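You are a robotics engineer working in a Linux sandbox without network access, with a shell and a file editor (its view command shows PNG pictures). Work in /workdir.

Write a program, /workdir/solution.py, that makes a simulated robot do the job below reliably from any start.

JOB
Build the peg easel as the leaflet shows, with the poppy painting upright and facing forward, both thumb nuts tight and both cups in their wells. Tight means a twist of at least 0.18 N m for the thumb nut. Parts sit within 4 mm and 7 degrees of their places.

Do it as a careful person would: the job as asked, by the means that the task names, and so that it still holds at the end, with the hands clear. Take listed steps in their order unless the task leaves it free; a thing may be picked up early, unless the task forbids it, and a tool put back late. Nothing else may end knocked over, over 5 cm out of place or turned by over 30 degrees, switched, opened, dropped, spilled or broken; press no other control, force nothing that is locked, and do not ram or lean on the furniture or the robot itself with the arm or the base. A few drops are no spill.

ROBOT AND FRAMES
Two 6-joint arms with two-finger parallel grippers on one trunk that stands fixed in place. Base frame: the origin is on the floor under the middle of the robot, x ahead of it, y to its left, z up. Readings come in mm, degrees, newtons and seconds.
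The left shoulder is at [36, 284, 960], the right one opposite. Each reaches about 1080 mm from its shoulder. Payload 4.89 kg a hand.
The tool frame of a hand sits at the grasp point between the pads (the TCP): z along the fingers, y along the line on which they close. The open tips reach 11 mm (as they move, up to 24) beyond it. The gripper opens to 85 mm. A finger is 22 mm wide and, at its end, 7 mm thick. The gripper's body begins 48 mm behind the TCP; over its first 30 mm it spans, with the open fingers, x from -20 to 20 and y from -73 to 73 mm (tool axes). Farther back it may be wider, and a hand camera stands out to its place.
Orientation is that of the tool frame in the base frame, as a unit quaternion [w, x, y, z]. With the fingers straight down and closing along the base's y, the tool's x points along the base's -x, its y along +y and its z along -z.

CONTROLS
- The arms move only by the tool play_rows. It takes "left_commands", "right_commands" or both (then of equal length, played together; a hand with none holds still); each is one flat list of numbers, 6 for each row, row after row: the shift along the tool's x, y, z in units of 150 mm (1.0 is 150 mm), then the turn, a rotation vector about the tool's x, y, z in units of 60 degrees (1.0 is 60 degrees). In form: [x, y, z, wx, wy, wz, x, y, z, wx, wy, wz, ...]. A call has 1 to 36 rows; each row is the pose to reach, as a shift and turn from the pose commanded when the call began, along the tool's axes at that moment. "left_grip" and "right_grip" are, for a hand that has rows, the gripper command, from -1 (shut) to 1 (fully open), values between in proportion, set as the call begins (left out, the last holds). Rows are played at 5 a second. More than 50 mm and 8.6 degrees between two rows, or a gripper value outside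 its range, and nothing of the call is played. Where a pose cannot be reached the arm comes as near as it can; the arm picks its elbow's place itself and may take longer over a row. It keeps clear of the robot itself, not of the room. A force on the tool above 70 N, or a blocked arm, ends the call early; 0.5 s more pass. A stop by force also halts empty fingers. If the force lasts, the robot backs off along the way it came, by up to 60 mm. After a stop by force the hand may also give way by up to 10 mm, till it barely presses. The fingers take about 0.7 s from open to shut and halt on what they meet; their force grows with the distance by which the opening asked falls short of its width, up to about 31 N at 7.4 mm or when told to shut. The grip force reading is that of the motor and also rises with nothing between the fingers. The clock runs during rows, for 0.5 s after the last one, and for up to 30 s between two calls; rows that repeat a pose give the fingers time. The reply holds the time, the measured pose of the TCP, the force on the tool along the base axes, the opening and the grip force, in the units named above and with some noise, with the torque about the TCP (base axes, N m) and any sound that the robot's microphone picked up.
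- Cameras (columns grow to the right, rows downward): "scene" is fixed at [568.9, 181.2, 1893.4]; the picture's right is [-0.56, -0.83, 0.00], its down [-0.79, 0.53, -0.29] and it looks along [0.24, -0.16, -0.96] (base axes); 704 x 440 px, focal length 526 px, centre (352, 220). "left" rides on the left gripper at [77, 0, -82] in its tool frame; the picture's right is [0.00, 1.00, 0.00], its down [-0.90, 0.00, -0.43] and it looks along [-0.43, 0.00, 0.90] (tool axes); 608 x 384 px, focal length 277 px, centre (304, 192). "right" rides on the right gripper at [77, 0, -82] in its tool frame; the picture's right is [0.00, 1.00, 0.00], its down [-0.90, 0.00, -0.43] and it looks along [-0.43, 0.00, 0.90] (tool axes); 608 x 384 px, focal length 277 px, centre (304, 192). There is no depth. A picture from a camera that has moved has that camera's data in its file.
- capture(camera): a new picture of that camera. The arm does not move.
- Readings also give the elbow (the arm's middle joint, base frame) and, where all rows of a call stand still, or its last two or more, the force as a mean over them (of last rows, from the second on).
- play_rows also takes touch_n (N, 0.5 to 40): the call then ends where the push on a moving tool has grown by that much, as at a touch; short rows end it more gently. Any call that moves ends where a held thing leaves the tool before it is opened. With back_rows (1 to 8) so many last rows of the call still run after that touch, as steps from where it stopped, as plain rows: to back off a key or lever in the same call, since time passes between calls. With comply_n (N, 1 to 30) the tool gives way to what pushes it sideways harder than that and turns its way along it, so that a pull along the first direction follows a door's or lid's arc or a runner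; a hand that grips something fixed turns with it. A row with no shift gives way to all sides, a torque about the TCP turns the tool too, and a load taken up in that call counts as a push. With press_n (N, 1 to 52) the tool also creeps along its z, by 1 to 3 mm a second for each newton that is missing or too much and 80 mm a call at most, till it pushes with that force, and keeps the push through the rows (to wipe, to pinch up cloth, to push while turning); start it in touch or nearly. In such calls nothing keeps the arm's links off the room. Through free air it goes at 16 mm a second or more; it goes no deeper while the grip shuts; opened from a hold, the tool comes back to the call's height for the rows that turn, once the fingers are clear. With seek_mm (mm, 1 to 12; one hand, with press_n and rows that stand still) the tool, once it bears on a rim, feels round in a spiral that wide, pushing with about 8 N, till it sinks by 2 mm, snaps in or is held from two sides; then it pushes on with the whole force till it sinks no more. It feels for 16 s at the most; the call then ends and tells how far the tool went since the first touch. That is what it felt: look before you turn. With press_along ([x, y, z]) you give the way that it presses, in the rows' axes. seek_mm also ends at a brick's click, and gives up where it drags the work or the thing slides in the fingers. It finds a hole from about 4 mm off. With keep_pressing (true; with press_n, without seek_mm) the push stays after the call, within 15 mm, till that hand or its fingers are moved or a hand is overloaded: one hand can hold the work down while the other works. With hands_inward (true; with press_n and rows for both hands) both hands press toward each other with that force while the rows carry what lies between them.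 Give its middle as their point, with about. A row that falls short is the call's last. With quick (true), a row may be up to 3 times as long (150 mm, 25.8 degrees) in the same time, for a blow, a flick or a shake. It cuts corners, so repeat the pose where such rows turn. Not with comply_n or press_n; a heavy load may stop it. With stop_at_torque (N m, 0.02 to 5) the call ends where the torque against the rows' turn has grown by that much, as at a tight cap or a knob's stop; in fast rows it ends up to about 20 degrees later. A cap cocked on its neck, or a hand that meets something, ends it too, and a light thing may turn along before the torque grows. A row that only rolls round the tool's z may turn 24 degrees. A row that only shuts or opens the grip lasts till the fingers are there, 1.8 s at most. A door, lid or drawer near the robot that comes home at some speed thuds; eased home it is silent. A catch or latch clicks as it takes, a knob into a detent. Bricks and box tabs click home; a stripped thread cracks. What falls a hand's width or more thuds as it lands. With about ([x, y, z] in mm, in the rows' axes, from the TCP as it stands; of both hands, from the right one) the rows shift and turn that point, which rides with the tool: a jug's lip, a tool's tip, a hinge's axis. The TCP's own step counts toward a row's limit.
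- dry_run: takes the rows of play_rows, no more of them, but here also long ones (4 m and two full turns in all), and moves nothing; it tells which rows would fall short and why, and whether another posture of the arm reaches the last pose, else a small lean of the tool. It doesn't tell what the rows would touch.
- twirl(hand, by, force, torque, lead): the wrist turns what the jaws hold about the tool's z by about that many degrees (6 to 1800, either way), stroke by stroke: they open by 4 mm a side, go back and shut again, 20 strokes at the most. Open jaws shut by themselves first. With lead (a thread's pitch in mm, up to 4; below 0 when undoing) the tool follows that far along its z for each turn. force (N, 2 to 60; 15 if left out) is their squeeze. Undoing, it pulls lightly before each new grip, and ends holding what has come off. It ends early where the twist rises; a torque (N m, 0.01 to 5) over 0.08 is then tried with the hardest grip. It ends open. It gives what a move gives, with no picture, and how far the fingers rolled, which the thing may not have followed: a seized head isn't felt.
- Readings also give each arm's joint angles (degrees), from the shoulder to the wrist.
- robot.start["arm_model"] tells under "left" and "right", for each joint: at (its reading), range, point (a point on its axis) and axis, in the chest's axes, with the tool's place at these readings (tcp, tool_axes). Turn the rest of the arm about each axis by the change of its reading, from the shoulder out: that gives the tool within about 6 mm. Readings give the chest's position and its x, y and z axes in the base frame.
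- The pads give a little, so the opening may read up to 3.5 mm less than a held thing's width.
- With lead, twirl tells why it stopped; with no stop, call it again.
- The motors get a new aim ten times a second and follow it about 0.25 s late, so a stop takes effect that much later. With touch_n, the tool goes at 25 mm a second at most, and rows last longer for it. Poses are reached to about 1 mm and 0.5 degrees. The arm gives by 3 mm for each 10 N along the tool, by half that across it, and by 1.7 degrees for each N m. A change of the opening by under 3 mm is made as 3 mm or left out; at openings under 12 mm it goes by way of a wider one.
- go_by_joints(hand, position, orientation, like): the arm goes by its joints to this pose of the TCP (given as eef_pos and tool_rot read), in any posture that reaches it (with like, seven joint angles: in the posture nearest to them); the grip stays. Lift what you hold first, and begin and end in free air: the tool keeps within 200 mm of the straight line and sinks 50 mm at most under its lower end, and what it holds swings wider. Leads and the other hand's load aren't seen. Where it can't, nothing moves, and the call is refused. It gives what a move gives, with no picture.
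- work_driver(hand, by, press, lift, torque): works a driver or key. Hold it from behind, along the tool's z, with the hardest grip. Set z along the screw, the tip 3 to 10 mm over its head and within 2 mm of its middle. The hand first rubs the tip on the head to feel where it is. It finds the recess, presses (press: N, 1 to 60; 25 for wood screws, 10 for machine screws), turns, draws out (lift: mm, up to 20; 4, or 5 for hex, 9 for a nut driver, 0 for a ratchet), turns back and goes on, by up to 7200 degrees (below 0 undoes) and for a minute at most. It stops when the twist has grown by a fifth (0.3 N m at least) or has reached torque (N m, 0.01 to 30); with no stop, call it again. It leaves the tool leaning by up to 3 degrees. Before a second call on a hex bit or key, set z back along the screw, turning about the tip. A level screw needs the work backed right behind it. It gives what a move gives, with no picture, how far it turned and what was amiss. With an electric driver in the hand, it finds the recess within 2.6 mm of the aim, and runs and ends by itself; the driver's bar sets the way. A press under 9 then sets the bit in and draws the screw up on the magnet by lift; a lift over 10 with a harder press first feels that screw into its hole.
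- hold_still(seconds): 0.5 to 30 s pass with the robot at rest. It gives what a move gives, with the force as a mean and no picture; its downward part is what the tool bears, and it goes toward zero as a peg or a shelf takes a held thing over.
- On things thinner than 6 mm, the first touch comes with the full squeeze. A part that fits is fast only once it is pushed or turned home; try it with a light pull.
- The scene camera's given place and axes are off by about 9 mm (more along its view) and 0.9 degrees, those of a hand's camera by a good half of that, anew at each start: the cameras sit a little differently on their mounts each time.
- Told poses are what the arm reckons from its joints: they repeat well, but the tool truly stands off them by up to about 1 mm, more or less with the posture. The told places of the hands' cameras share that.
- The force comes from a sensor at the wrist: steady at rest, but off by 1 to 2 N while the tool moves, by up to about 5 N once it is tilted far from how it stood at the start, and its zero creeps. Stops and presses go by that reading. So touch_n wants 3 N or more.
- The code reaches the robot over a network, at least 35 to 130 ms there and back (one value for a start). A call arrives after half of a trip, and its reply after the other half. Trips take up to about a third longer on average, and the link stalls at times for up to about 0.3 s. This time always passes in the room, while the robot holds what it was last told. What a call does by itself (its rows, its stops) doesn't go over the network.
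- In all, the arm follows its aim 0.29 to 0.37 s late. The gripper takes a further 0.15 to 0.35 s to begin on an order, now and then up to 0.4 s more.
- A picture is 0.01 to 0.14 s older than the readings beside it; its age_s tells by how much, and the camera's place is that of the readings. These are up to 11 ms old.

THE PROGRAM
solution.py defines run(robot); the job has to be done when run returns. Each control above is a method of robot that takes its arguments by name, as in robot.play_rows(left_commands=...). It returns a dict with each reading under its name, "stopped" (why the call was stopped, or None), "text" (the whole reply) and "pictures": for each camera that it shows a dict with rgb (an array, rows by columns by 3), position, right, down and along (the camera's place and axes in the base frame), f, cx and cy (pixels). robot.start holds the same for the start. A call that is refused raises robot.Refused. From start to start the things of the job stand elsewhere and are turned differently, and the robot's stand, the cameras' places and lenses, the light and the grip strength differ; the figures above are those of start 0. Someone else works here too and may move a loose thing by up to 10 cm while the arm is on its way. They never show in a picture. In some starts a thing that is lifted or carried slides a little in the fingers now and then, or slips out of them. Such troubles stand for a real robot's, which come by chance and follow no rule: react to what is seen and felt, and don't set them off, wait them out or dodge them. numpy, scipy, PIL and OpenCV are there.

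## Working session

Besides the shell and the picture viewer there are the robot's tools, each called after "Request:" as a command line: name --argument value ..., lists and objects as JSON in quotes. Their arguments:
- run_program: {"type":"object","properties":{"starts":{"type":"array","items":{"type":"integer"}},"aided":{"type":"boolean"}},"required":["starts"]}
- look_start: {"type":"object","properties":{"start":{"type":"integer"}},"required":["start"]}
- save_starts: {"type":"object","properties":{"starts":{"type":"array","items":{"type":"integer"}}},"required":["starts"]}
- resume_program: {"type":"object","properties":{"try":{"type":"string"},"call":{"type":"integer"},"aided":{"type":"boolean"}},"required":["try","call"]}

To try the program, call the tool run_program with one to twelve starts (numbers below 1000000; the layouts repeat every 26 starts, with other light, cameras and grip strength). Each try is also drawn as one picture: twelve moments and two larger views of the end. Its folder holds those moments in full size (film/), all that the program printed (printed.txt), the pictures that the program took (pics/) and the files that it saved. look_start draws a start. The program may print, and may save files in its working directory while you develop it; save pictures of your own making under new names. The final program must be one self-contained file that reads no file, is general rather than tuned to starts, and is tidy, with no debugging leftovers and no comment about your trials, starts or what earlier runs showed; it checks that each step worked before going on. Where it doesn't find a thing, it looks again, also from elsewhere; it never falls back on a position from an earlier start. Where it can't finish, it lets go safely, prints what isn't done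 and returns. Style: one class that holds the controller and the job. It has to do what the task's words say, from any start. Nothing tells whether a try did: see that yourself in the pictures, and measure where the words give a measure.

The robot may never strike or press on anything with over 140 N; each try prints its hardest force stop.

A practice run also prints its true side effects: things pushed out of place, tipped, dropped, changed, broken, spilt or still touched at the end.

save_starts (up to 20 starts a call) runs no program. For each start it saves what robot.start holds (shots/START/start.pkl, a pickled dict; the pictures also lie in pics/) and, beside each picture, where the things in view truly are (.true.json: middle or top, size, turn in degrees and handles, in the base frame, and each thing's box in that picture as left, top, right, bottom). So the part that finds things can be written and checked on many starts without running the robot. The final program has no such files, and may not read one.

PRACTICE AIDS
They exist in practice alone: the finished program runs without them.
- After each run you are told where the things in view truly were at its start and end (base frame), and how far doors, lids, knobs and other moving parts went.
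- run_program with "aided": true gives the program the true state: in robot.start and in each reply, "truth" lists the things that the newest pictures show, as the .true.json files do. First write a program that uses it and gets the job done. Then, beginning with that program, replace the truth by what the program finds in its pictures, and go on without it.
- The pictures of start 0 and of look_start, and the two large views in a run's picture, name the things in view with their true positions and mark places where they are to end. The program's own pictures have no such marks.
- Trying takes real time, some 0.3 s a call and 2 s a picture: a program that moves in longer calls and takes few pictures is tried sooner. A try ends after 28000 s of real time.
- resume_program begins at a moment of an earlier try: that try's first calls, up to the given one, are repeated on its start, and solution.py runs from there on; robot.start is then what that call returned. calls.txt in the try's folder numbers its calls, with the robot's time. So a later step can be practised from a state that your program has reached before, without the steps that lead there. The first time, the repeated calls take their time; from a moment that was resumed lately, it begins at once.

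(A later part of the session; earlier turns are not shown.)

```bash
cd /workdir; cat src/30_see.py src/40_find.py
```

```text
    # ------------------------------------------------------------ pictures and edge fitting

    def capture(self, side):
        """A picture of a hand's camera; the hand's aim is set to where the camera's place says it is."""
        shot = self.call("capture", camera=side)["pictures"][side]
        told, other = frame(shot["position"], shot["along"], shot["down"]), OTHER[side]
        self.aim[side] = told @ inverse(LENS)
        return Record(side=side, rgb=np.asarray(shot["rgb"]), f=shot["f"], gap=self.gap(side), layers={},
                      centre=np.array([shot["cx"], shot["cy"]]) - 0.5, told=told, error=EYE, tools=dict(self.aim),
                      other=self.body(other, self.aim[other], self.gap(other)))

    def lens(self, picture):
        return picture.told @ self.mount[picture.side] @ picture.error

    def layer(self, picture, name):
        """A picture prepared for one purpose: edges of some colour, or the mask of the fingers."""
        if name not in picture.layers:
            if name == "fingers":
                mask = finger_mask(picture.gap, LENS @ self.mount[picture.side], picture)
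                image = cv2.dilate(mask, np.ones((7, 7), np.uint8))
            else:
                image = cv2.GaussianBlur(np.float32(picture.rgb), (0, 0), 0.7)
                r, g, b = cv2.split(image + 4)
                if name == "red":
                    image = np.clip(13 * (r - 2 * g + b) / (r + g + b) - 0.75, 0, 1)
                elif name == "brass":
                    glare = (g > 0.955 * r) & (r > 0.93 * g) & (g > 190) & (b < 0.9 * g)
                    image = np.maximum(np.clip(10 * (g - b) / (g + b) - 2.2, 0, 1) * (r > 0.9 * g), glare)
                elif name in ("wood", "board"):
                    image = r + g - 1.6 * b
                elif name == "metal":
                    image = np.maximum(b - cv2.GaussianBlur(b, (0, 0), 1.6), 0)
                elif name == "canvas":
                    image = b
            picture.layers[name] = image
        return picture.layers[name]

    def pose_in(self, picture, thing):
        for side, held in self.held.items():
            if held is thing:
                return picture.tools[side] @ thing.grip
        return self.where(thing)

    def unblocked(self, eye, points, balls, poses):
        """Which points can be seen from eye past an arm's balls and past things, given as pairs of model and pose."""
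        rays = points - eye
        balls = balls[(balls[:, 3] > 3) & (length(balls[:, :3] - eye) - balls[:, 3] < length(rays).max(initial=0))]
        along = np.clip(rays @ (balls[:, :3] - eye).T / (rays ** 2).sum(1)[:, None], 0, 1)
        free = (length(eye + along[..., None] * rays[:, None] - balls[:, :3]) > balls[:, 3] + 1).all(1)
        for model, pose in poses:
            middle = carry(pose, model.middle) - eye
            along = np.clip(rays @ middle / (rays ** 2).sum(1), 0, 1)
            if model is not BOARD and (length(along[:, None] * rays - middle) < model.radius).any():
                for place, half, is_rod in model.solids:
                    free &= ~hidden(points, eye, pose @ place, half, is_rod)
        return free

    def in_sight(self, picture, points, without=None, border=4):
        """Which points the picture shows, hidden neither by an arm nor by a thing other than without."""
        lens = self.lens(picture)
        pixels, depth = project(picture, lens, points)
        size = np.array(picture.rgb.shape[1::-1])
        seen = (depth > 25) & (depth < 650) & ((pixels > border) & (pixels < size - 1 - border)).all(-1)
        u, v = np.int32(np.clip(pixels, 0, size - 1) + 0.5).T
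        seen &= self.layer(picture, "fingers")[v, u] == 0
        if seen.any():
            poses = [(t.model, self.pose_in(picture, t)) for t in self.things if t is not without]
            seen[seen] = self.unblocked(lens[:3, 3], points[seen], picture.other, poses)
        return seen

    def match(self, picture, thing, reach, slack=0):
        """The edges of the picture within reach pixels of a thing's outline, shifted as a whole by up to slack."""
        pose, lens, model = self.pose_in(picture, thing), self.lens(picture), thing.model
        points, tangents, out, kinds = outline(model, carry(inverse(pose), lens[:3, 3]), picture.f)
        world = carry(pose, points)
        seen = self.in_sight(picture, world, thing)
        if seen.sum() < 5:
            return None
        points, world, kinds = points[seen], world[seen], kinds[seen]
        pixels = project(picture, lens, world)[0]
        along = unit(project(picture, lens, carry(pose, points + tangents[seen]))[0] - pixels)
        normals = along[:, ::-1] * [1, -1]
        outward = project(picture, lens, carry(pose, points + out[seen]))[0] - pixels
        normals *= np.where((outward * normals).sum(1) < 0, -1, 1)[:, None]
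        steps = np.arange(-reach - slack - 2, reach + slack + 2.1, 0.5)
        spots = pixels[:, None] + steps[:, None] * normals[:, None]

        def slope(name):
            profile = sum(sample(self.layer(picture, name), spots + k * along[:, None]) for k in (-0.8, 0.8))
            return (profile[:, :-2] - profile[:, 2:]) / 2

        colours = slope("colours")
        strength = length(colours)
        if model.colour == "wood":
            strength *= np.where((colours @ [1, 1, -1.6] < 0) & (kinds[:, None] > 0), 0.4, 1)
        elif model.colour in ("red", "brass"):
            tinted = np.clip(cv2.blur(slope(model.colour), (7, 1)) * 8, 0.3, 2)
            strength *= np.choose(kinds[:, None], [1, tinted, colours.sum(2) > 0])
        elif model.colour == "metal":
            strength = np.where(kinds[:, None] == 2, 2 * sample(self.layer(picture, "metal"), spots)[:, 1:-1], strength)
        steps, rows = steps[1:-1], np.arange(len(points))
        centres = np.zeros(len(points))
        if slack:
            shifts = np.indices((2 * slack + 1,) * 2).reshape(2, -1).T - slack
            shifts = shifts[length(shifts) <= slack]
            soft = cv2.blur(np.float32(strength / (strength + 20)), (5, 1))
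            votes = soft[rows, np.int32(np.round((shifts @ normals.T - steps[0]) * 2))].mean(1)
            centres = normals @ shifts[np.argmax(votes * (1 - 0.1 * length(shifts) / slack))]
        inner = strength[:, 1:-1]
        peaks = (inner >= strength[:, :-2]) & (inner > strength[:, 2:])
        best = 1 + np.argmax(peaks * inner * np.exp(-((steps[1:-1] - centres[:, None]) / reach) ** 2), axis=1)
        before, top, after = (strength[rows, best + k] for k in (-1, 0, 1))
        offsets = steps[best] + np.clip(0.25 * (after - before) / np.maximum(2 * top - before - after, 1e-3), -1, 1)
        found = peaks[rows, best - 1] & (top > 6) & (np.abs(offsets - centres) < reach + 0.5)
        return Record(picture=picture, thing=thing, points=points, normals=normals, offsets=offsets, kinds=kinds,
                      pixels=pixels + offsets[:, None] * normals, weights=found * np.minimum(top / 18, 1),
                      raised=world[:, 2] > self.table.height + BOARD_THICKNESS + 3)

    def unknown(self, owner, key, spread, pivot=EYE):
        """An unknown of a fit: the pose owner[key] may be off by about spread (mm, degrees) in the axes of pivot."""
        return Record(owner=owner, key=key, spread=np.array(spread, float), pivot=pivot, start=owner[key],
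                      x=np.zeros(6), thing=None)

    def freedom(self, thing, spread, pivot=None):
        """The unknown for a thing's grip, seat or pose, as it is held, mounted or loose."""
        if any(thing is held for held in self.held.values()):
            key, middle = "grip", shift(z=12)
        elif thing.seat is not None:
            key, middle = "seat", thing.seat
        else:
            key, middle = "pose", shift(*carry(thing.pose, thing.model.middle))
        unknown = self.unknown(vars(thing), key, spread, middle if pivot is None else pivot)
        unknown.thing = thing
        return unknown

    def residuals(self, match, unknowns):
        """Pixel errors of matched edges and their slopes over the unknowns."""
        picture, thing = match.picture, match.thing
        pose, lens = self.pose_in(picture, thing), self.lens(picture)
        world = carry(pose, match.points)
        pixels, depth = project(picture, lens, world)
        errors = ((pixels - match.pixels) * match.normals).sum(1)
        inward = -((pixels - picture.centre) * match.normals).sum(1)
        push = np.c_[match.normals * picture.f, inward] / depth[:, None] @ lens[:3, :3].T
        slopes = np.zeros((len(errors), 6 * len(unknowns)))
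        for k, unknown in enumerate(unknowns):
            if unknown.owner is vars(picture) or unknown.key == picture.side:
                sign, pivot = -1, lens
            elif unknown.thing is thing:
                sign, pivot = 1, pose @ inverse(getattr(thing, unknown.key)) @ unknown.pivot @ shift(*unknown.x[:3])
            elif unknown.thing is not None and unknown.thing.model is BASE and thing.seat is not None:
                sign, pivot = 1, unknown.pivot @ shift(*unknown.x[:3])
            else:
                continue
            lever = np.radians(np.cross(world - pivot[:3, 3], push))
            slopes[:, 6 * k:6 * k + 6] = sign * np.c_[push @ pivot[:3, :3], lever @ pivot[:3, :3]]
        return errors, slopes

    def fit(self, pictures, unknowns, reaches=(5, 3, 2, 1.5), slack=0, also=()):
        """Adjusts the unknowns till the outlines of their things (and of also) lie on the pictures' edges."""
        things = [u.thing for u in unknowns if u.thing] + list(also)
        prior = np.concatenate([0.5 / u.spread for u in unknowns]) ** 2
        for stage, reach in enumerate(reaches):
            matches = [self.match(p, t, reach, 0 if stage else slack) for p in pictures for t in things]
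            matches = [m for m in matches if m]
            if not matches:
                break
            trust = np.concatenate([m.weights for m in matches])
            for scale in (2 + slack * (not stage), 0.6, 0.35, 0.35):
                errors, slopes = (np.concatenate(p) for p in zip(*(self.residuals(m, unknowns) for m in matches)))
                weighted = slopes.T * trust / (1 + (errors / (scale * reach)) ** 2) ** 2
                x = np.concatenate([u.x for u in unknowns])
                x -= np.linalg.solve(weighted @ slopes + np.diag(prior), weighted @ errors + prior * x)
                for unknown, part in zip(unknowns, x.reshape(-1, 6)):
                    unknown.x = part
                    step = unknown.pivot @ twist(part) @ inverse(unknown.pivot)
                    unknown.owner[unknown.key] = step @ unknown.start if unknown.thing else unknown.start @ step
        for side, thing in self.held.items():
            if thing:
                thing.pose = self.aim[side] @ thing.grip

    def agreement(self, pictures, thing, tolerance=1.0):
        """The share of a thing's outline that lies on edges of the pictures, and how many points tell."""
        hits, total = 0.0, 0.0
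        for match in filter(None, (self.match(picture, thing, 2.5) for picture in pictures)):
            worth = np.choose(match.kinds, [0.1, 0.1, 1.0] if thing.model is CUP else [0.5, 1.0, 2.5])
            worth = worth * np.where(match.raised | (thing.model is BOARD), 1, 0.3)
            hits += (worth * match.weights * np.exp(-(match.offsets / (1.3 * tolerance)) ** 4)).sum()
            total += worth.sum()
        return hits / (total + 3), total

    # ------------------------------------------------------------ finding things

    def new_thing(self, model, pose):
        return Record(model=model, pose=pose, grip=None, seat=None)

    def all_of(self, model):
        return [thing for thing in self.things if thing.model is model]

    def middle(self, thing):
        return carry(self.where(thing), thing.model.middle)

    def from_above(self, picture, name, grid, height):
        """A layer of a picture as seen from straight above at this height, and how well it is seen."""
        lens = self.lens(picture)
        points = np.dstack([*grid, np.full(grid[0].shape, height)])
        pixels, depth = project(picture, lens, points)
        size = np.array(picture.rgb.shape[1::-1])
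        u, v = np.int32(np.clip(pixels, 0, size - 1)).transpose(2, 0, 1)
        known = (depth > 30) & ((pixels > 2) & (pixels < size - 3)).all(-1) & (self.layer(picture, "fingers")[v, u] == 0)
        weight = known * np.clip((lens[2, 3] - height) / length(points - lens[:3, 3]) - 0.45, 0, 0.4)
        return sample(cv2.GaussianBlur(self.layer(picture, name), (0, 0), 0.8), pixels), np.float32(weight)

    def grid(self, window, cell):
        (x0, y0), (x1, y1) = window
        return np.meshgrid(np.arange(x0, x1, cell), np.arange(y0, y1, cell), indexing="ij")

    def slopes_from_above(self, pictures, colour, grid, height):
        """The mean direction of the edges at a height; doubled angles for colours of no fixed contrast."""
        total, weights = 0, 0.15
        for picture in pictures:
            image, weight = self.from_above(picture, colour, grid, height)
            slope = np.gradient(cv2.GaussianBlur(image, (0, 0), 0.7))
            slope = slope[0] + 1j * slope[1]
            if colour == "metal":
                slope = np.gradient(slope)
                slope = 4 * (1j * slope[1] + slope[0]) * -1
                slope = slope * (cv2.Laplacian(cv2.GaussianBlur(image, (0, 0), 1.0), cv2.CV_32F) < 0)
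            slope /= np.abs(slope) + 10
            total = total + {"metal": slope, "canvas": slope ** 2}.get(colour, -slope) * weight
            weights = weights + weight
        return np.complex64(total / weights)

    def outline_guesses(self, model, rest, pictures, window, count):
        """Poses at which a model's outline from above suits the pictures."""
        cell = 2.0 if model.round else 3.0
        pad = int(model.radius / cell) + 3
        grid = self.grid(np.array(window) + [[-pad * cell], [pad * cell]], cell)
        points, _, out, kinds = outline(model, carry(inverse(rest), [0, 0, 9000]), 1e5)
        points, out = carry(rest, points), unit(out @ rest[:3, :3].T * [1, 1, 0])
        keep = (kinds > 0) & (length(out) > 0.5) & (points[:, 2] > 3)
        keep &= (kinds == 2) | (np.arange(len(kinds)) % 3 == 0) | model.round
        if model is CUP and (kinds == 2).any():
            keep = kinds == 2
        spots, normals = (a[keep, 0] + 1j * a[keep, 1] for a in (points, out))
        floor = self.table.height + (0 if model is BASE or model is BOARD else 4)
        levels = floor + 8 * np.round(points[keep, 2] / 8 + 0.01)
        slopes = {level: self.slopes_from_above(pictures, model.colour, grid, level) for level in set(levels)}
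        rows, columns = np.array(grid[0].shape) - 2 * pad
        power = 2 if model.colour in ("metal", "canvas") else 1
        found = []
        for yaw in range(0, 360, 3 if not model.round else 360 if abs(rest[2, 2]) > 0.99 else 15):
            rotation = np.exp(1j * np.radians(yaw))
            score = np.zeros((rows, columns), np.complex64)
            for spot, normal, level in zip(spots * rotation / cell, (normals * rotation) ** -power, levels):
                i, j = round(spot.real) + pad, round(spot.imag) + pad
                score += slopes[level][i:i + rows, j:j + columns] * np.complex64(normal)
            score = np.ascontiguousarray(score.real)
            cells = np.argwhere(score >= cv2.dilate(score, np.ones((7, 7), np.uint8)))
            for i, j in cells[np.argsort(-score[tuple(cells.T)])[:4 * count]]:
                found.append((score[i, j], grid[0][i + pad, j + pad], grid[1][i + pad, j + pad], yaw))
        chosen = []
        for _, x, y, yaw in sorted(found, reverse=True)[:60 * count]:
            pose = shift(x, y, floor) @ turn("z", yaw) @ rest
            same = [c for c in chosen if length(carry(c, model.middle) - carry(pose, model.middle)) < 15]
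            if len(chosen) < count and len(same) < 3 and all(apart(pose, c)[1] > 50 for c in same):
                if not self.crowded(self.new_thing(model, pose)):
                    chosen.append(pose)
        return chosen

    def rays(self, pictures, thing):
        """For each picture, its eye, points around a thing and how much of the thing's colour shows there."""
        model = thing.model
        disc = np.indices((27, 27, 1)).reshape(3, -1).T / 13 - [1, 1, 0]
        disc = disc[length(disc) <= 1] * (model.radius + 5)
        rays = []
        for picture in pictures:
            lens, middle = self.lens(picture), carry(self.pose_in(picture, thing), model.middle)
            points = carry(frame(middle, middle - lens[:3, 3], lens[:3, 1]), disc)
            points = points[self.in_sight(picture, points, thing, border=1)]
            if len(points) > 40 and length(middle - lens[:3, 3]) < 460:
                tints = sample(self.layer(picture, model.colour), project(picture, lens, points[None])[0])[0]
                rays.append((picture, lens[:3, 3], points, np.clip(tints, 0, 1)))
        return rays

    def overlap(self, rays, thing):
        """How well a thing's silhouettes and its colour cover each other, from 0 to 1."""
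        eyes, ends, tints = [np.zeros((0, 3))], [np.zeros((0, 3))], [[]]
        for picture, eye, points, tint in rays:
            back = inverse(self.pose_in(picture, thing))
            eyes.append(np.tile(carry(back, eye), (len(points), 1)))
            ends.append(carry(back, 2 * points - eye))
            tints.append(tint)
        eyes, ends, tints = (np.concatenate(part) for part in (eyes, ends, tints))
        covered = np.any([hidden(ends, eyes, place, half + 0.5, True) for place, half in thing.model.rods], axis=0)
        return (covered * tints).sum() / (np.maximum(covered, tints).sum() + 10)

    def spot_guesses(self, model, pictures, window, count):
        """Poses at which a small coloured part covers spots of its colour."""
        grid, votes = self.grid(window, 3.0), []
        heights = self.table.height + np.array([12, 33])
        for height in heights:
            views = [self.from_above(picture, model.colour, grid, height) for picture in pictures]
            vote = sum(image * weight for image, weight in views) / (0.2 + sum(weight for _, weight in views))
            votes.append(cv2.GaussianBlur(vote, (0, 0), 1.8))
        score = np.max(votes, axis=0)
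        cells = np.argwhere((score >= cv2.dilate(score, np.ones((15, 15), np.uint8))) & (score > 0.06))
        axes = [turn("z", a) @ turn("y", b) for b, step in ((0, 360), (180, 360), (90, 20), (45, 30), (135, 45))
                for a in range(0, 360, step)]
        heart = np.average([place[:3, 3] for place, _ in model.rods], 0, [h[0] ** 1.3 * h[2] for _, h in model.rods])
        poses = []
        for i, j in cells[np.argsort(-score[tuple(cells.T)])[:count]]:
            centre = np.array([grid[0][i, j], grid[1][i, j], heights[np.argmax([vote[i, j] for vote in votes])]])
            for _ in range(3):
                lines = [(tint @ points / tint.sum(), eye, tint.sum()) for _, eye, points, tint
                         in self.rays(pictures, self.new_thing(model, shift(*centre - model.middle))) if tint.sum() > 5]
                across = [weight * (np.eye(3) - np.outer(*[unit(spot - eye)] * 2)) for spot, eye, weight in lines]
                centre = centre + np.linalg.solve(sum(across) + np.eye(3), sum(
                    (a @ (line[0] - centre) for a, line in zip(across, lines)), np.zeros(3)))
            rays = self.rays(pictures, self.new_thing(model, shift(*centre - model.middle)))
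            tries = [self.new_thing(model, shift(*centre) @ axis @ shift(*-heart)) for axis in axes]
            for thing in sorted(tries, key=lambda t: -self.overlap(rays, t))[:4]:
                best = self.overlap(rays, thing)
                for size in np.linspace(1, 0.2, 60 if best > 0.3 else 0):
                    step = twist(self.random.normal(size=6) * size * [1.5, 1.5, 1.5, 8, 8, 0])
                    other = self.new_thing(model, thing.pose @ shift(*model.middle) @ step @ shift(*-model.middle))
                    share = self.overlap(rays, other)
                    if share > best:
                        best, thing = share, other
                if best > 0.3:
                    poses.append(thing.pose)
        return poses

    def crowded(self, thing):
        """Whether a thing would lie inside another one."""
        points = carry(thing.pose, 0.8 * thing.model.cloud + 0.2 * thing.model.middle)
        others = [t for t in self.things if t is not thing and (t.model is BOARD) == (thing.model is BOARD)]
        if any(t.model is thing.model and length(self.middle(t) - self.middle(thing)) < 13 for t in others):
            return True
        depth = np.min([distances(points, self.where(t) @ place, half, is_rod)
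                        for t in others for place, half, is_rod in t.model.solids] + [np.ones(len(points))], axis=0)
        return (depth < 0).mean() > 0.3 or depth.min() < -6

    def colours_at(self, pictures, thing, points):
        """The colours of those points of a thing that the pictures show."""
        colours = [np.zeros((0, 3))]
        for picture in pictures:
            pose, lens = self.pose_in(picture, thing), self.lens(picture)
            world = carry(pose, points)
            seen = self.in_sight(picture, world, thing)
            seen &= ~np.any([hidden(points, carry(inverse(pose), lens[:3, 3]), *s) for s in thing.model.solids], axis=0)
            if seen.any():
                colours.append(sample(self.layer(picture, "colours"), project(picture, lens, world[None, seen])[0])[0])
        return np.vstack(colours)

    def likeness(self, pictures, thing):
        """How well the pictures bear out a thing's pose, from 0 to 1, by its edges and its colours."""
        model = thing.model
        share = self.agreement(pictures, thing)[0]
        if model is PAINTING:
            meadow, sky = ([[x, -8, z] for x in range(-75, 76, 15) for z in zs] for zs in ((25, 35), (90, 110)))
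            meadow, sky = (self.colours_at(pictures, thing, np.array(p, float)) @ w
                           for p, w in ((meadow, [0, 1, -1.35]), (sky, [-1.04, 0, 1])))
            return share * (1 + (np.r_[meadow, sky] > 0).sum()) / (1 + len(meadow) + len(sky))
        if model is CUP:
            r, g, b = self.colours_at(pictures, thing, ring(10, 8)[0] + 30 * UP).T + 4
            return share * min(((r < 1.3 * b).sum() + 0.5) / (0.6 * len(r) + 1), 1)
        if model.round:
            return 0.4 * share + 0.6 * self.overlap(self.rays(pictures, thing), thing)
        return share

    def settle(self, pictures, thing, rough=False):
        """Fits the pose of a thing that rests somewhere, and tells its likeness."""
        lean = 20 if thing.model.round else 0.05 if thing.model is BASE or thing.model is BOARD else 3
        rise = 0.5 if thing.model is BASE or thing.model is BOARD else 4
        self.fit(pictures, [self.freedom(thing, [6, 6, rise, lean, lean, max(lean, 4)])],
                 (5, 4, 3, 2, 1.5) if rough else (3, 2, 1.5), slack=5 if rough else 0)
        return self.likeness(pictures, thing)

    def search(self, model, pictures, window, rests, count=5):
        """Candidates for things of a model, with their likeness, the best first."""
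        if model.colour in ("red", "brass"):
            poses = self.spot_guesses(model, pictures, window, count)
        else:
            poses = [pose for rest in rests for pose in self.outline_guesses(model, rest, pictures, window, count)]
        things = [self.new_thing(model, pose) for pose in poses]
        found = [(self.settle(pictures, thing, rough=model.colour not in ("red", "brass")), thing) for thing in things]
        lowest = [carry(thing.pose, model.cloud)[:, 2].min() - self.table.height for _, thing in found]
        return sorted((f for f, low in zip(found, lowest) if low > -4), key=lambda f: -f[0])
```

```bash
cd /workdir; cat src/50_look.py src/60_plan.py
```

```text
    # ------------------------------------------------------------ looking

    def survey(self, jitter):
        """Pictures of the whole table from both hands."""
        views = [(800, 440, 330, -10, 8), (840, 280, 300, -80, 5), (830, 40, 320, -70, -12),
                 (810, 60, 320, 0, 0), (820, 90, 290, 100, 8), (800, 300, 320, 70, 12)]
        pictures = []
        for side, sign in SIDES.items():
            if self.held[side]:
                continue
            self.park_other(side)
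            for view in views:
                x, y, distance, yaw, pitch = view + jitter * self.random.normal(size=5) * [30, 40, 15, 15, 5]
                pose = turn("z", yaw * sign) @ turn("y", pitch) @ DOWN
                pose = shift(*[x, y * sign, self.table.height] - carry(pose @ LENS, [0, -36, distance + 10])) @ pose
                if self.route(side, pose) is not None:
                    self.travel(side, pose, gap=85)
                    pictures.append(self.capture(side))
        return pictures

    def calibrate(self, pictures, things, reaches, slack=0):
        """Fits how the cameras sit on the hands together with the poses of things."""
        unknowns = [self.unknown(self.mount, side, [5, 5, 6, 0.6, 0.6, 0.6]) for side in SIDES]
        for thing in things:
            flat = thing.model is BASE or thing.model is BOARD
            unknowns.append(self.freedom(thing, [10, 10, 0.05, 0.05, 0.05, 5] if flat else [3, 3, 2, 2, 2, 2]))
        self.fit(pictures, unknowns, reaches, slack)

    def take_stock(self):
        """Finds the table's edge and every part, looking again from other places for what is missing."""
        window, pictures = ((600, -560), (1060, 600)), []
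        for attempt in range(3):
            pictures += self.survey(jitter=attempt > 0)
            for pose in self.outline_guesses(BASE, BASE.rests[0], pictures, window, 3) if not self.base else ():
                base, self.mount = self.new_thing(BASE, pose), {side: EYE for side in SIDES}
                self.calibrate(pictures, [base], (4, 4, 3, 2, 1.5, 1.5), slack=14)
                if self.likeness(pictures, base) > BASE.enough:
                    self.base, self.things = base, [base]
                    break
            for model, count in STOCK if self.base else ():
                if len(self.all_of(model)) < count:
                    rests = model.rests if attempt or model is CUP else model.rests[:1]
                    for likeness, thing in self.search(model, pictures, window, rests, 3 + 2 * count):
                        if likeness > model.enough and len(self.all_of(model)) < count and not self.crowded(thing):
                            self.things.append(thing)
            missing = [model.name for model, count in STOCK if len(self.all_of(model)) < count]
            if not missing:
                break
        else:
            raise Setback("not found: " + ", ".join(missing))
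        self.calibrate(pictures, [t for t in self.things if t.model.colour in ("wood", "board")], (2, 1.5))
        self.things.append(self.new_thing(RACK, self.all_of(PAINTING)[0].pose))
        boards = np.mean([board.pose[0, 3] for board in self.all_of(BOARD)])
        grid = self.grid(((boards - 290, -500), (boards - 165, 500)), 2.0)
        edges = self.slopes_from_above(pictures, "canvas", grid, self.table.height).real.mean(1)
        self.table.near, self.table.far = grid[0][np.argmax(edges), 0], boards + 170

    def vantage(self, side, points, distance, slants, taken=(), without=None, coming=()):
        """A tool pose within easy reach that shows the points well, from another side than the eyes taken.

        It keeps clear of the poses that the other tool is coming to.
        """
        centre, other = points.mean(0), np.vstack([self.other_arm(side, pose) for pose in [None, *coming]])
        balls = self.body(OTHER[side], self.aim[OTHER[side]], self.gap(OTHER[side]))
        things = [(t.model, self.where(t)) for t in self.things if t is not without]
        rolls = np.array([turn("z", roll) for roll in range(0, 360, 30)])
        poses, costs = [], []
        for slant, azimuth in product({*slants, min(slants) - 15}, range(0, 360, 20)):
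            ray = shift(*centre) @ turn("z", azimuth) @ turn("y", 180 - slant)
            alike = sum(max(0, 1 - angle(-ray[:3, 2], before - centre) / 60) for before in taken)
            for scale in (1, 1.25, 1.6):
                hid = 1 - self.unblocked(carry(ray, [0, 0, -scale * distance]), points, balls, things).mean()
                poses += list(ray @ rolls @ shift(0, 0.12 * scale * distance, -scale * distance) @ inverse(LENS))
                costs += [5 * hid + 4 * alike + 3 * (scale - 1) + 0.7 * (slant not in slants)] * len(rolls)
        joints, spare = self.solve_joints(side, poses)
        effort = length((joints - self.solve_joints(side, self.aim[side])[0]) * [1, 1, 0.6, 0.6, 0.6, 0.3])
        order = [k for k in np.argsort(costs + effort / 100) if spare[k] > 10]
        clear = (poses[k] for k in order if self.free_room(side, poses[k], other, 85) > 14)
        return next((pose for pose in islice(clear, 6) if self.route(side, pose) is not None), None)

    def look_at(self, side, points, distance, count, slants=(20, 35), without=None):
        """Up to count pictures of the points from different sides."""
        pictures = []
        for _ in range(count):
            taken = [picture.told[:3, 3] for picture in pictures]
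            pose = self.vantage(side, points, distance, slants, taken, without)
            if pose is None:
                self.park_other(side)
                pose = self.vantage(side, points, distance, slants, taken, without)
            if pose is not None:
                self.travel(side, pose, gap=85)
                pictures.append(self.capture(side))
        return pictures

    def loose(self):
        return [t for t in self.things if t.seat is None and t.model.grasps
                and not any(t is held for held in self.held.values())]

    def is_gone(self, pictures, thing):
        """Whether the pictures show a thing's place well, and the thing is not there."""
        shown = sum(self.in_sight(p, carry(thing.pose, thing.model.cloud), thing).mean() for p in pictures
                    if length(p.told[:3, 3] - self.middle(thing)) < 380)
        if shown < 1.3 or self.likeness(pictures, thing) > 0.8 * thing.model.enough:
            return False
        before = thing.pose
        if self.settle(pictures, thing, rough=True) > thing.model.enough:
            return False
        thing.pose = before
        return True

    def lose(self, thing):
        """Books a thing as fallen to the table, to be looked for."""
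        thing.pose, thing.seat = shift(*self.middle(thing)[:2], self.table.height) @ thing.model.rests[0], None
        self.lost.append(thing)

    def free_hand(self, thing):
        """The empty hand that is nearest to a thing."""
        return max((side for side in SIDES if not self.held[side]), key=lambda s: SIDES[s] * (self.middle(thing)[1] - 1))

    def find_again(self, thing):
        """Looks for a thing that is not where it was: first around that place, then all over the table."""
        model, centre = thing.model, np.r_[self.middle(thing)[:2], self.table.height + 10]
        family = self.family(thing)
        side = self.free_hand(thing)
        around = centre + np.vstack([ring(70, 8)[0], ring(130, 8)[0]])
        pictures = []
        for reach in (150, 1000, 1000):
            if reach < 1000:
                pictures += self.look_at(side, around, 330 if len(family) == 1 else 470, 3, (10, 25), thing)
            else:
                pictures += self.survey(jitter=len(pictures) > 3)
            window = np.clip([centre[:2] - reach, centre[:2] + reach], [self.table.near, -620], [self.table.far + 90, 620])
            everything, self.things = self.things, [t for t in self.things if not any(t is f for f in family)]
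            found = [t for likeness, t in self.search(model, pictures, window, model.rests)
                     if likeness > model.enough and not self.crowded(t)]
            self.things = everything
            if found:
                thing.pose = found[0].pose
                return
        raise Setback(f"the {model.name} cannot be found")

    def inspect(self, thing, side):
        """Measures a loose thing from close by, and follows up whatever is seen to have been moved."""
        model = thing.model
        for _ in range(3):
            pictures = self.look_at(side, carry(thing.pose, model.cloud[::3]), 165 + 0.7 * model.radius,
                                    3 if model.round else 2, without=thing)
            others = [t for t in self.loose() if t is not thing and self.is_gone(pictures, t)]
            best = self.settle(pictures, thing, rough=True)
            if model.round and best < 0.8:
                window = self.middle(thing)[:2] + [[-30, -30], [30, 30]]
                everything, self.things = self.things, [t for t in self.things if t is not thing]
                for likeness, other in self.search(model, pictures, window, model.rests, 2):
                    if likeness > best and not self.crowded(other):
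                        best, thing.pose = likeness, other.pose
                self.things = everything
            for other in others + [thing] * int(best < model.enough):
                self.find_again(other)
            if best >= model.enough and not others:
                return pictures
        raise Setback(f"the {model.name} cannot be made out")

    # ------------------------------------------------------------ choosing grasps

    def strain(self, side, poses, gap, without=(), load=None):
        """The cost of the tool passing through poses: low with room and reach to spare, infinite without."""
        joints, spare = self.solve_joints(side, poses)
        if spare.min() < 3 or np.abs(np.diff(joints, axis=0)).max() > 60:
            return np.inf
        least = 40.0
        for pose in poses:
            balls = self.body(side, pose, gap, load)
            balls[:, 3] += 4 * (balls[:, 3] > 12)
            least = min(least, self.room(balls, without, ground=6))
            if least < 1.2:
                return np.inf
        return 8 / least + 20 / (spare.min() + 5) + np.abs(joints[:, 5]).max() / 400

    def pick_options(self, side, thing, pose):
        """For each grasp that can take the thing at pose: its cost, the thing's pose as a twin, and the opening."""
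        options, family = {}, self.family(thing)
        for index, grasp in enumerate(thing.model.grasps):
            tools = [(pose @ twin, pose @ twin @ grasp.pose) for twin in thing.model.twins]
            tools = [pair for pair in tools if pair[1][2, 2] < -0.5 and abs(pair[1][2, 1]) < 0.8]
            for place, tool in tools:
                path = [tool, tool @ shift(z=-20), tool @ shift(z=-60), shift(z=40) @ tool]
                for margin, extra in ((14, 0.0), (7, 1.0)):
                    cost = extra + 2 * (1 + tool[2, 2]) + 2 * abs(tool[2, 1]) + grasp.cost
                    if cost < options.get(index, [np.inf])[0]:
                        cost += self.strain(side, path, grasp.width + margin, family[:1])
                        if cost < options.get(index, [np.inf])[0]:
                            options[index] = (cost, place, grasp.width + margin)
        return options

    def seat_of(self, task, twin, height=0.0):
        """A part's pose on the base, height mm short of its seat, as the uprights that take it really stand."""
        pose = shift(*-height * task.way) @ task.seat @ twin
        hosts = [t for t in self.all_of(UPRIGHT) if t.seat is not None and np.sign(t.seat[0, 3]) in task.hosts]
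        if not hosts:
            return pose
        top = UPRIGHT.cloud[UPRIGHT.cloud[:, 2] > 170]
        meant, real = (np.vstack([carry(getattr(t, key), top) for t in hosts]) for key in ("meant", "seat"))
        rotation = Rotation.align_vectors(real - real.mean(0), meant - meant.mean(0))[0]
        return shift(*real.mean(0)) @ spin(rotation.as_rotvec(degrees=True)) @ shift(*-meant.mean(0)) @ pose

    def approach(self, task, twin, grip, height):
        """The tool pose that holds a part height mm short of its seat."""
        return self.base.pose @ self.seat_of(task, twin, height) @ inverse(grip)

    def stop_short(self, task, grip, width):
        """How far from its seat a part comes to a stop: a nut at its thread, a peg where the fingertips would touch."""
        if task.model is not PEG:
            return THREAD_LENGTH * (task.model is NUT)
        corners = carry(inverse(grip), [[x, 0, tip(width)] for x in (-11, 11)])
        return max(0.0, 2 - corners[:, 2].min())

    def seat_option(self, side, thing, task, grip, width):
        """The cost of mounting a part that is held with this grip, and the twin of its seat that is easiest."""
        short = self.stop_short(task, grip, width)
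        heights = np.linspace(short * (task.model is PEG), task.entry + 25, 3 + int(task.entry / 40))
        best = (np.inf, None)
        if short > 13 or task.model is NUT and angle(grip[:3, 2], -UP) > 8:
            return best
        for twin in task.model.twins:
            path = [self.approach(task, twin, grip, height) for height in heights]
            if path[0][2, 2] < 0.1:
                cost = self.strain(side, [path[0] @ shift(z=-45)] + path, width + 10, [thing])
                best = min(best, (cost, twin), key=lambda option: option[0])
        return best

    def seat_costs(self, thing, task):
        return {side: [self.seat_option(side, thing, task, inverse(grasp.pose), grasp.width)[0]
                       for grasp in thing.model.grasps] for side in SIDES}

    def choose(self, thing, pose, follow_costs):
        """The cheapest way to take a thing at pose, given what each grasp costs afterwards; None if there is none."""
        plans = [Record(cost=cost + follow_costs[side][index], side=side, grasp=thing.model.grasps[index], pose=place,
                        opening=opening)
                 for side in SIDES if min(follow_costs[side]) < np.inf
                 for index, (cost, place, opening) in self.pick_options(side, thing, pose).items()]
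        return min((plan for plan in plans if plan.cost < np.inf), key=lambda plan: plan.cost, default=None)

    def free_places(self, thing, rest):
        """Poses in which a thing would rest clear of everything else, the nearest and roomiest first."""
        model, places, boards = thing.model, [], self.all_of(BOARD)
        window = (self.table.near + 50, -495), (self.table.near + 300, 500)
        for (x, y), yaw in product(np.dstack(self.grid(window, 45)).reshape(-1, 2),
                                   range(0, 360, 360 if model.round and abs(rest[2, 2]) > 0.99 else 45)):
            pose = shift(x, y, self.table.height) @ turn("z", yaw) @ rest
            points = carry(pose, model.cloud[::2])
            over = np.min([np.max(np.abs(carry(inverse(b.pose), points)[:, :2]) - [150, 130], axis=1) for b in boards], 0)
            if points[:, 0].min() > self.table.near + 25 and (over.min() > 6 or over.max() < -12):
                lift = BOARD_THICKNESS * (over.max() < 0)
                room = self.room_among(dots(points + lift * UP), [thing] + boards, 40)
                if room > 12:
                    remote = abs(x - self.table.near - 110) + 0.6 * abs(y - thing.pose[1, 3])
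                    places.append((remote / 10 - room, len(places), shift(z=lift) @ pose))
        return [place[2] for place in sorted(places)]

    def choose_detour(self, thing, seat_costs):
        """A way to take a thing and a place to lay it that lead on to a grasp that can mount it; None if there is none."""
        model = thing.model
        now = {side: self.pick_options(side, thing, thing.pose) for side in SIDES}
        useful = {(side, k) for side in SIDES for k, cost in enumerate(seat_costs[side]) if cost < np.inf}
        stops = [Record(place=place, options=None) for rest in model.lays for place in self.free_places(thing, rest)[:40]]
        for _ in range(3 * any(now.values())):
            further = set()
            for stop in stops:
                stop.options = stop.options or {side: self.pick_options(side, thing, stop.place) for side in SIDES}
                grasps = {(side, k) for side in SIDES for k in stop.options[side]}
                if grasps & useful:
                    further |= grasps
                    shared = [(now[side][k][0] + stop.options[side][k][0], side, k) for side, k in grasps if k in now[side]]
                    if shared:
                        cost, side, k = min(shared)
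                        return Record(cost=cost, side=side, grasp=model.grasps[k], pose=now[side][k][1],
                                      opening=now[side][k][2], place=stop.options[side][k][1])
            useful |= further
        return None

    def choose_carry(self, goal):
        """A hand, a grasp and a low way by which the base gets to goal; None if there is none."""
        base, plans = self.base, []
        family = self.family(base)
        points = carry(inverse(base.pose), self.cloud(base))
        rotation = untwist(inverse(base.pose) @ goal)[5]
        ways = []
        for yaw in (rotation, rotation - 360 * np.sign(rotation))[:1 + (abs(rotation) > 150)]:
            for lift, early in product((14, 28, 48), (1, 0.5, 2)):
                steps = np.linspace(0, 1, 6 + int(abs(yaw) / 8))
                way = [shift(*(goal - base.pose)[:3, 3] * t ** early + lift * UP) @ base.pose @ turn("z", yaw * t)
                       for t in steps]
                if min(self.room(dots(carry(pose, points)), family) for pose in way) > 6:
                    ways.append(way + [goal])
                    break
        for side, way in product(SIDES, ways):
            for index, (cost, _, opening) in self.pick_options(side, base, base.pose).items():
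                grasp = BASE.grasps[index]
                path = [pose @ grasp.pose for pose in way] + [goal @ grasp.pose @ shift(z=-60)]
                start, base.pose = base.pose, goal
                cost += self.strain(side, path[-3:], opening, family[:1])
                base.pose = start
                cost += self.strain(side, path, opening, family)
                plans.append(Record(cost=cost, side=side, grasp=grasp, pose=base.pose, opening=opening, way=way))
        return min((plan for plan in plans if plan.cost < np.inf), key=lambda plan: plan.cost, default=None)
```

```bash
cd /workdir; cat src/70_hand.py src/75_mount.py
```

```text
    # ------------------------------------------------------------ taking and setting down

    def still_holds(self, side):
        return bool(self.held[side]) and -6 < self.gap(side) - self.held[side].width < 4

    def check_hold(self, side):
        if not self.still_holds(side):
            raise Setback(f"the {self.held[side].model.name} has left the fingers")

    def fit_grip(self, side, pictures):
        """Fits how a thing sits in the fingers. The hand's own picture, the first, hardly tells its depth."""
        thing = self.held[side]
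        start, tries = thing.grip, []
        centre = np.array([0, 0, 12])
        ray = frame(centre, centre - LENS[:3, 3], [0, 1, 0])
        depths = (0, 3, -3, 6, -6) if len(pictures) > 1 else (0,)
        for attempt in range(len(depths) + 12):
            if attempt < len(depths):
                slide = shift(z=depths[attempt])
            elif max(tries)[0] < thing.model.enough:
                slide = twist(self.random.normal(size=6) * [4, 0, 3 * (len(pictures) > 1), 0, 8, 0])
            else:
                break
            thing.grip = ray @ slide @ inverse(ray) @ start
            depth = 2 if len(pictures) > 1 or not thing.model.round else 0.15
            unknown = self.freedom(thing, [3, 0.4, depth, 0.7, 5 if depth > 1 else 1.5, 0.7], ray)
            self.fit(pictures, [unknown], (5, 3, 2, 1.5), slack=8 * (len(pictures) == 1))
            tries.append((self.likeness(pictures, thing), attempt, thing.grip))
        likeness, _, thing.grip = max(tries)
        thing.pose = self.aim[side] @ thing.grip
        return likeness

    def measure_grip(self, side):
        self.check_hold(side)
        return self.fit_grip(side, [self.capture(side)])

    def grasp(self, thing, plan, pictures):
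        """Closes the fingers on a loose thing, after a last look that it is still there."""
        side, grasp = plan.side, plan.grasp
        thing.pose = plan.pose
        self.travel(side, plan.pose @ grasp.pose @ shift(z=-60), gap=plan.opening)
        picture = self.capture(side)
        self.settle(pictures + [picture], thing)
        if self.likeness([picture], thing) < 0.6 * thing.model.enough:
            raise Setback(f"the {thing.model.name} is no longer where it was")
        tool = self.where(thing) @ grasp.pose
        self.line(side, tool @ shift(z=-26))
        if self.line(side, tool, step=5, touch_n=6) and apart(self.tool(side), tool)[0] > 2.5:
            self.line(side, tool @ shift(z=-60))
            raise Setback(f"the fingers met something on their way to the {thing.model.name}")
        self.set_gap(side, 0)
        thing.grip, thing.width, self.held[side] = inverse(grasp.pose), grasp.width, thing
        if not self.still_holds(side):
            self.draw_back(side, plan.opening)
            raise Setback(f"the fingers missed the {thing.model.name}")
        thing.pose, thing.seat = self.aim[side] @ thing.grip, None

    def take(self, thing, plan, pictures):
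        self.grasp(thing, plan, pictures)
        self.line(plan.side, shift(z=40) @ self.aim[plan.side], step=12)
        self.measure_grip(plan.side)

    def draw_back(self, side, opening):
        """Opens the fingers and draws them back."""
        self.held[side] = None
        if self.gap(side) < opening - 3:
            self.play(side, [self.aim[side]] * 5, min(opening, 85))
        if apart(self.tool(side), self.aim[side])[0] > 1.5:
            self.aim[side] = self.tool(side)
        for back in (50, 30):
            if self.solve_joints(side, self.aim[side] @ shift(z=-back))[1] > 0:
                self.line(side, self.aim[side] @ shift(z=-back), step=12)
                break

    def set_down(self, side, place):
        """Lowers what a hand holds onto place till it touches, and lets go."""
        thing = self.held[side]
        self.line(side, shift(z=6) @ place @ inverse(thing.grip), step=12)
        self.line(side, shift(z=-3) @ place @ inverse(thing.grip), step=2, touch_n=4)
        self.draw_back(side, thing.width + 12)
        thing.pose = place

    def move_base(self, goal):
        """Lifts the base a little and carries it to goal."""
        base = self.base
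        for _ in range(5):
            pictures = self.inspect(base, self.free_hand(base))
            distance, turned = apart(base.pose, goal)
            if distance < 10 and turned < 4:
                return
            plan = self.choose_carry(goal)
            if plan is None:
                raise Setback("the base cannot be carried to its place")
            self.park_other(plan.side)
            self.grasp(base, plan, pictures)
            for pose in plan.way[:1]:
                self.line(plan.side, pose @ plan.grasp.pose, step=8)
            if self.play(plan.side, [pose @ plan.grasp.pose for pose in plan.way[1:-1]]):
                raise Setback("the base was stopped on its way")
            self.set_down(plan.side, goal)
        raise Setback("the base does not stay at its place")

    def lay_down(self, side, place):
        thing = self.held[side]
        self.travel(side, shift(z=40) @ place @ inverse(thing.grip))
        self.measure_grip(side)
        self.set_down(side, place)

    def put_away(self, side):
        """Lays what a hand holds at a free place: as it lies best, or else as it hangs."""
        thing = self.held[side]
        model = thing.model
        for rest in (model.rests[0], resting(DOWN @ thing.grip, model.cloud, model.middle)):
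            for place, twin in product(self.free_places(thing, rest)[:100], model.twins[::3] if model.round else model.twins):
                tool = place @ twin @ inverse(thing.grip)
                path = [tool, tool @ shift(z=-50), shift(z=40) @ tool]
                if tool[2, 2] < -0.5 and self.strain(side, path, thing.width + 12, [thing]) < np.inf:
                    return self.lay_down(side, place @ twin)
        raise Setback(f"there is no place to lay the {model.name}")

    def fetch(self, task):
        """Takes a part for task in a grasp that can mount it, laying it down anew first if need be; gives the hand."""
        for _ in range(6):
            things = [t for t in self.loose() if t.model is task.model]
            costs = self.seat_costs(things[0], task)
            plans = [self.choose(t, t.pose, costs) for t in things]
            thing, plan = min(zip(things, plans), key=lambda pair: pair[1].cost if pair[1] else np.inf)
            pictures = self.inspect(thing, plan.side if plan else self.free_hand(thing))
            costs = self.seat_costs(thing, task)
            plan = self.choose(thing, thing.pose, costs)
            if plan:
                self.take(thing, plan, pictures)
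                return plan.side
            plan = self.choose_detour(thing, costs)
            if plan is None:
                raise Setback(f"no grasp can take the {thing.model.name}")
            self.take(thing, plan, pictures)
            self.lay_down(plan.side, plan.place)
        raise Setback(f"the {task.model.name} cannot be brought into a fit grasp")

    # ------------------------------------------------------------ mounting

    def fit_easel(self, pictures, part=None):
        """Fits the base, its uprights and a held or just mounted part to pictures; the first one sets the frame."""
        base = self.base
        base.pose = frame(np.r_[base.pose[:2, 3], self.table.height], UP, base.pose[:3, 1] * [1, 1, 0])
        unknowns = [self.freedom(base, [3, 3, 0.7, 0.2, 0.2, 1.5])]
        for picture in pictures:
            picture.error = EYE
        unknowns += [self.unknown(vars(p), "error", [1.2, 1.2, 1.2, 0.15, 0.15, 0.15]) for p in pictures[1:]]
        for upright in self.all_of(UPRIGHT):
            if upright.seat is not None and upright is not part:
                upright.seat = upright.meant
                unknowns.append(self.freedom(upright, [0.1, 0.1, 0.4, 0.3, 0.4, 0.3],
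                                             upright.seat @ shift(z=SOCKET_DEPTH / 2)))
        if part:
            unknowns.append(self.freedom(part, [2, 0.4, 2, 0.7, 3, 0.7] if part.seat is None else [1, 1, 3, 1, 1, 1]))
        self.fit(pictures, unknowns, (5, 3, 2, 1.5, 1.2))

    def observe(self, side, earlier=(), afresh=True):
        """Looks with both hands at the easel and at the part in the hand of side."""
        self.check_hold(side)
        thing = self.held[side]
        pictures = [self.capture(side), self.capture(OTHER[side])]
        if self.in_sight(pictures[1], self.cloud(thing), thing).mean() < 0.05:
            pictures.pop()
        pictures += earlier
        if afresh:
            self.fit_easel(pictures)
            if self.agreement(pictures, self.base)[0] < 0.55:
                self.fit(pictures, [self.freedom(self.base, [8, 8, 0.1, 0.1, 0.1, 4])], (4, 3, 2), slack=14)
            self.fit_grip(side, pictures)
        self.fit_easel(pictures, thing)
        share, points = self.agreement(pictures, self.base)
        if points > 40 and share < 0.55:
            raise Setback("the easel is not where it was")
        return pictures

    def watch(self, side, task, earlier=()):
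        """Brings the free hand's camera to where it sees a held part meet its place; tells whether it could."""
        thing, other = self.held[side], OTHER[side]
        height = min(task.tight + 4, self.height_left(side, task))
        coming = [self.approach(task, task.twin, thing.grip, h) for h in (height, max(height - 25, 0))]
        points = np.vstack([carry(coming[0] @ thing.grip, ring(15, 8)[0] + mouth - depth * UP)
                            for mouth in task.mouths for depth in task.depths])
        eyes = [carry(self.aim[side], LENS[:3, 3])] + [picture.told[:3, 3] for picture in earlier]
        thing.pose = coming[0] @ thing.grip
        pose = self.vantage(other, points, 160 + 30 * len(task.mouths), task.slants, eyes, coming=coming)
        thing.pose = self.aim[side] @ thing.grip
        if pose is not None:
            self.travel(other, pose, gap=85)
        return pose is not None

    def way(self, task):
        return self.base.pose[:3, :3] @ task.way

    def offsets(self, task, pose):
        """How far a part at pose is from its seat along its way, and how its mouths stand off that way."""
        off = carry(pose, task.mouths) - carry(self.base.pose @ self.seat_of(task, task.twin), task.mouths)
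        heights = -off @ self.way(task)
        return heights.mean(), off + np.outer(heights, self.way(task))

    def height_left(self, side, task):
        return self.offsets(task, self.aim[side] @ self.held[side].grip)[0]

    def run_up(self, side, task, height):
        """The joints lag a little behind their aims, so a part always arrives the way that it is to go on."""
        poses = [self.approach(task, task.twin, self.held[side].grip, height + h) for h in (8, 8, 6, 4, 2, 0)]
        self.line(side, poses[0], step=10)
        self.play(side, poses)

    def align(self, side, task):
        """Lines a held part up just short of where it fits tightly, by what the cameras show of both."""
        thing = self.held[side]
        self.watch(side, task)
        earlier = self.observe(side)[1:]
        for attempt in range(1, 6):
            self.run_up(side, task, task.tight + 4)
            if attempt == 1 and not self.watch(side, task, earlier):
                earlier = []
            self.observe(side, earlier, afresh=attempt == 1)
            misses = self.offsets(task, thing.pose)[1]
            miss = max(length(misses.mean(0)), 0.5 * length(misses).max())
            turned = apart(self.base.pose @ self.seat_of(task, task.twin), thing.pose)[1]
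            if miss < task.play + 0.1 * attempt and turned < 0.7 + 0.1 * attempt:
                break

    def advance(self, side, task, height, force, step=3):
        """Moves a held part on along its way till it is height mm short of its seat or meets this force."""
        thing, free = self.held[side], self.force(side)
        aside = self.offsets(task, self.aim[side] @ thing.grip)[1].mean(0)
        goal = shift(*aside) @ self.approach(task, task.twin, thing.grip, height)
        if not self.line(side, goal, step=step, touch_n=force):
            self.ease(side, free)
        self.check_hold(side)

    def press(self, side, task, force, **options):
        along, free = self.aim[side][:3, :3].T @ self.way(task), self.force(side)
        self.play(side, [self.aim[side]] * 4, press_n=force, press_along=along.tolist(), **options)
        self.ease(side, free)
        self.check_hold(side)

    def withdraw(self, side, task):
        """Draws a held part off the easel, the way it came."""
        height, misses = self.offsets(task, self.aim[side] @ self.held[side].grip)
        if height < task.entry + 12 and length(misses).max() < 30:
            self.line(side, shift(*self.way(task) * (height - task.entry - 14)) @ self.aim[side], step=6)

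    def enter(self, side, task, feel):
        """Gets a lined-up part past its mouth, pressing it on or feeling round if it catches; tells whether it is in."""
        inside = task.tight - 3.5
        self.advance(side, task, inside - 3, 5, step=1.5)
        self.observe(side)
        if self.height_left(side, task) > inside and task.model is not PEG:
            self.press(side, task, 8, **({"seek_mm": 3} if feel else {}))
            self.observe(side)
        return self.height_left(side, task) < inside

    def slide_home(self, side, task):
        """Moves a part that is past its mouth on to its seat."""
        thing = self.held[side]
        short = self.stop_short(task, thing.grip, thing.width)
        for attempt in range(4):
            if task.model is PEG:
                self.advance(side, task, short or -1, 4)
                self.observe(side)
            else:
                self.advance(side, task, short - 3, 6 + 5 * attempt)
            if self.height_left(side, task) < short + 2:
                return
            if task.model is not PEG:
                self.press(side, task, 9 + 4 * attempt, comply_n=2)
                self.observe(side)
                if self.height_left(side, task) < short + 2:
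                    return

    def tighten(self, side, task):
        """Runs a nut down its stud till the twist rises to the torque wanted, twice in a row."""
        self.make_way(side, [self.aim[side] @ turn("z", roll) for roll in range(0, 360, 30)])
        self.release(side, task, 0.0)
        stops, rolled = 0, 0.0
        while stops < 2 and rolled < 360 * (THREAD_LENGTH + 2) / THREAD_PITCH:
            reply = self.call("twirl", hand=side, by=360 if stops else 1080, force=15, torque=NUT_TORQUE, lead=THREAD_PITCH)
            self.aim[side] = self.tool(side)
            turned = reply["fingers rolled"]
            stops = stops + 1 if "twist" in (reply["stopped"] or "") and (turned < 45 or not stops) else 0
            rolled += max(turned, 100)
        task.fast = stops == 2

    def release(self, side, task, height):
        """Books the part in a hand as mounted, height mm short of its seat."""
        thing, self.held[side] = self.held[side], None
        thing.meant, thing.seat = task.seat @ task.twin, self.seat_of(task, task.twin, height)
        task.part = thing

    def bring(self, task):
        """Fetches a part, unless a hand holds it already, and carries it to its place; gives the hand."""
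        side = next((s for s in SIDES if self.held[s]), None) or self.fetch(task)
        thing = self.held[side]
        cost, twin = self.seat_option(side, thing, task, thing.grip, thing.width)
        if cost == np.inf:
            raise Setback(f"the {thing.model.name} sits badly in the fingers")
        task.twin = twin
        self.travel(side, self.approach(task, twin, thing.grip, task.entry + 20))
        self.measure_grip(side)
        return side

    def take_hold_again(self, task, pictures):
        """Grasps a part that sits on the easel but is not home; gives the hand."""
        thing, plans = task.part, []
        for side, grasp in product(SIDES, thing.model.grasps):
            grip = inverse(grasp.pose)
            cost, twin = self.seat_option(side, thing, task, grip, grasp.width)
            if cost < np.inf:
                plans.append(Record(cost=cost + grasp.cost + self.stop_short(task, grip, grasp.width), side=side, twin=twin,
                                    grasp=grasp, opening=grasp.width + 10, pose=self.where(thing) @ inverse(task.twin) @ twin))
        if not plans:
            raise Setback(f"no grasp can reach the {thing.model.name} on the easel")
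        plan = min(plans, key=lambda option: option.cost)
        thing.seat, task.twin = thing.seat @ inverse(task.twin) @ plan.twin, plan.twin
        thing.meant = task.seat @ plan.twin
        self.grasp(thing, plan, pictures)
        task.part = None
        self.watch(plan.side, task)
        self.observe(plan.side)
        return plan.side

    def fit_seat(self, task, pictures):
        """Fits how a part sits on the easel, trying all heights at which it may have stuck; tells its likeness."""
        thing, tries = task.part, []
        self.fit_easel(pictures, thing)
        for height in [None, 0, 4, 8, 13, task.tight, task.entry]:
            if height is not None:
                thing.seat = self.seat_of(task, task.twin, height)
                self.fit(pictures, [self.freedom(thing, [2, 2, 3, 2, 2, 2])], (4, 3, 2, 1.5), slack=5)
            tries.append((self.likeness(pictures, thing), len(tries), thing.seat))
        likeness, _, thing.seat = max(tries)
        return likeness

    def examine(self, task):
        """Looks at a part that was left on the easel and fits how it sits; gives the pictures, or None if it is gone."""
        thing, pictures = task.part, []
        pose, start = self.where(thing), thing.seat
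        points = carry(pose, thing.model.cloud[::2])
        points = points[self.room_for_eyes(points, thing)]
        for side in sorted(SIDES, key=lambda s: -SIDES[s] * (pose[1, 3] - self.base.pose[1, 3] + 1)):
            pictures += self.look_at(side, points, 180 + 0.7 * thing.model.radius, 2, (35, 55, 70), thing)
            if pictures and self.fit_seat(task, pictures) > 0.85 * thing.model.enough:
                if self.agreement(pictures, self.base)[0] > 0.55:
                    return pictures
            thing.seat = start
        return None

    def room_for_eyes(self, points, thing):
        """Which points of a mounted part lie outside the other parts."""
        return np.min([distances(points, self.where(t) @ place, half, is_rod) for t in self.family(self.base)
                       if t is not thing for place, half, is_rod in t.model.solids], axis=0) > 0.5

    def is_home(self, task):
        thing = task.part
        height, misses = self.offsets(task, self.where(thing))
        leaning = angle(thing.seat[:3, 2], thing.meant[:3, 2])
        return abs(height) < 2.4 and length(misses).max() < 2.6 and leaning < 6 and (task.fast or task.model is not NUT)

    def install(self, task):
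        """Mounts one part and makes sure that it sits."""
        for _ in range(5):
            if task.part:
                pictures = self.examine(task)
                if pictures is None:
                    thing, task.part = task.part, None
                    self.lose(thing)
                    raise Setback(f"the {task.model.name} is not on the easel")
                if self.is_home(task):
                    return
                side = self.take_hold_again(task, pictures)
            else:
                side = self.bring(task)
            thing = self.held[side]
            for attempt in range(4):
                height, misses = self.offsets(task, thing.pose)
                if height < task.tight - 3.5 and length(misses).max() < 2.6:
                    break
                if attempt == 3:
                    raise Setback(f"the {thing.model.name} does not go in")
                self.withdraw(side, task)
                self.align(side, task)
                if self.enter(side, task, feel=attempt > 0):
                    break
            self.slide_home(side, task)
            if task.model is NUT:
                self.tighten(side, task)
            else:
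                self.release(side, task, max(self.height_left(side, task), 0))
            self.draw_back(side, thing.width + 10)
        raise Setback(f"the {task.model.name} does not go home")
```

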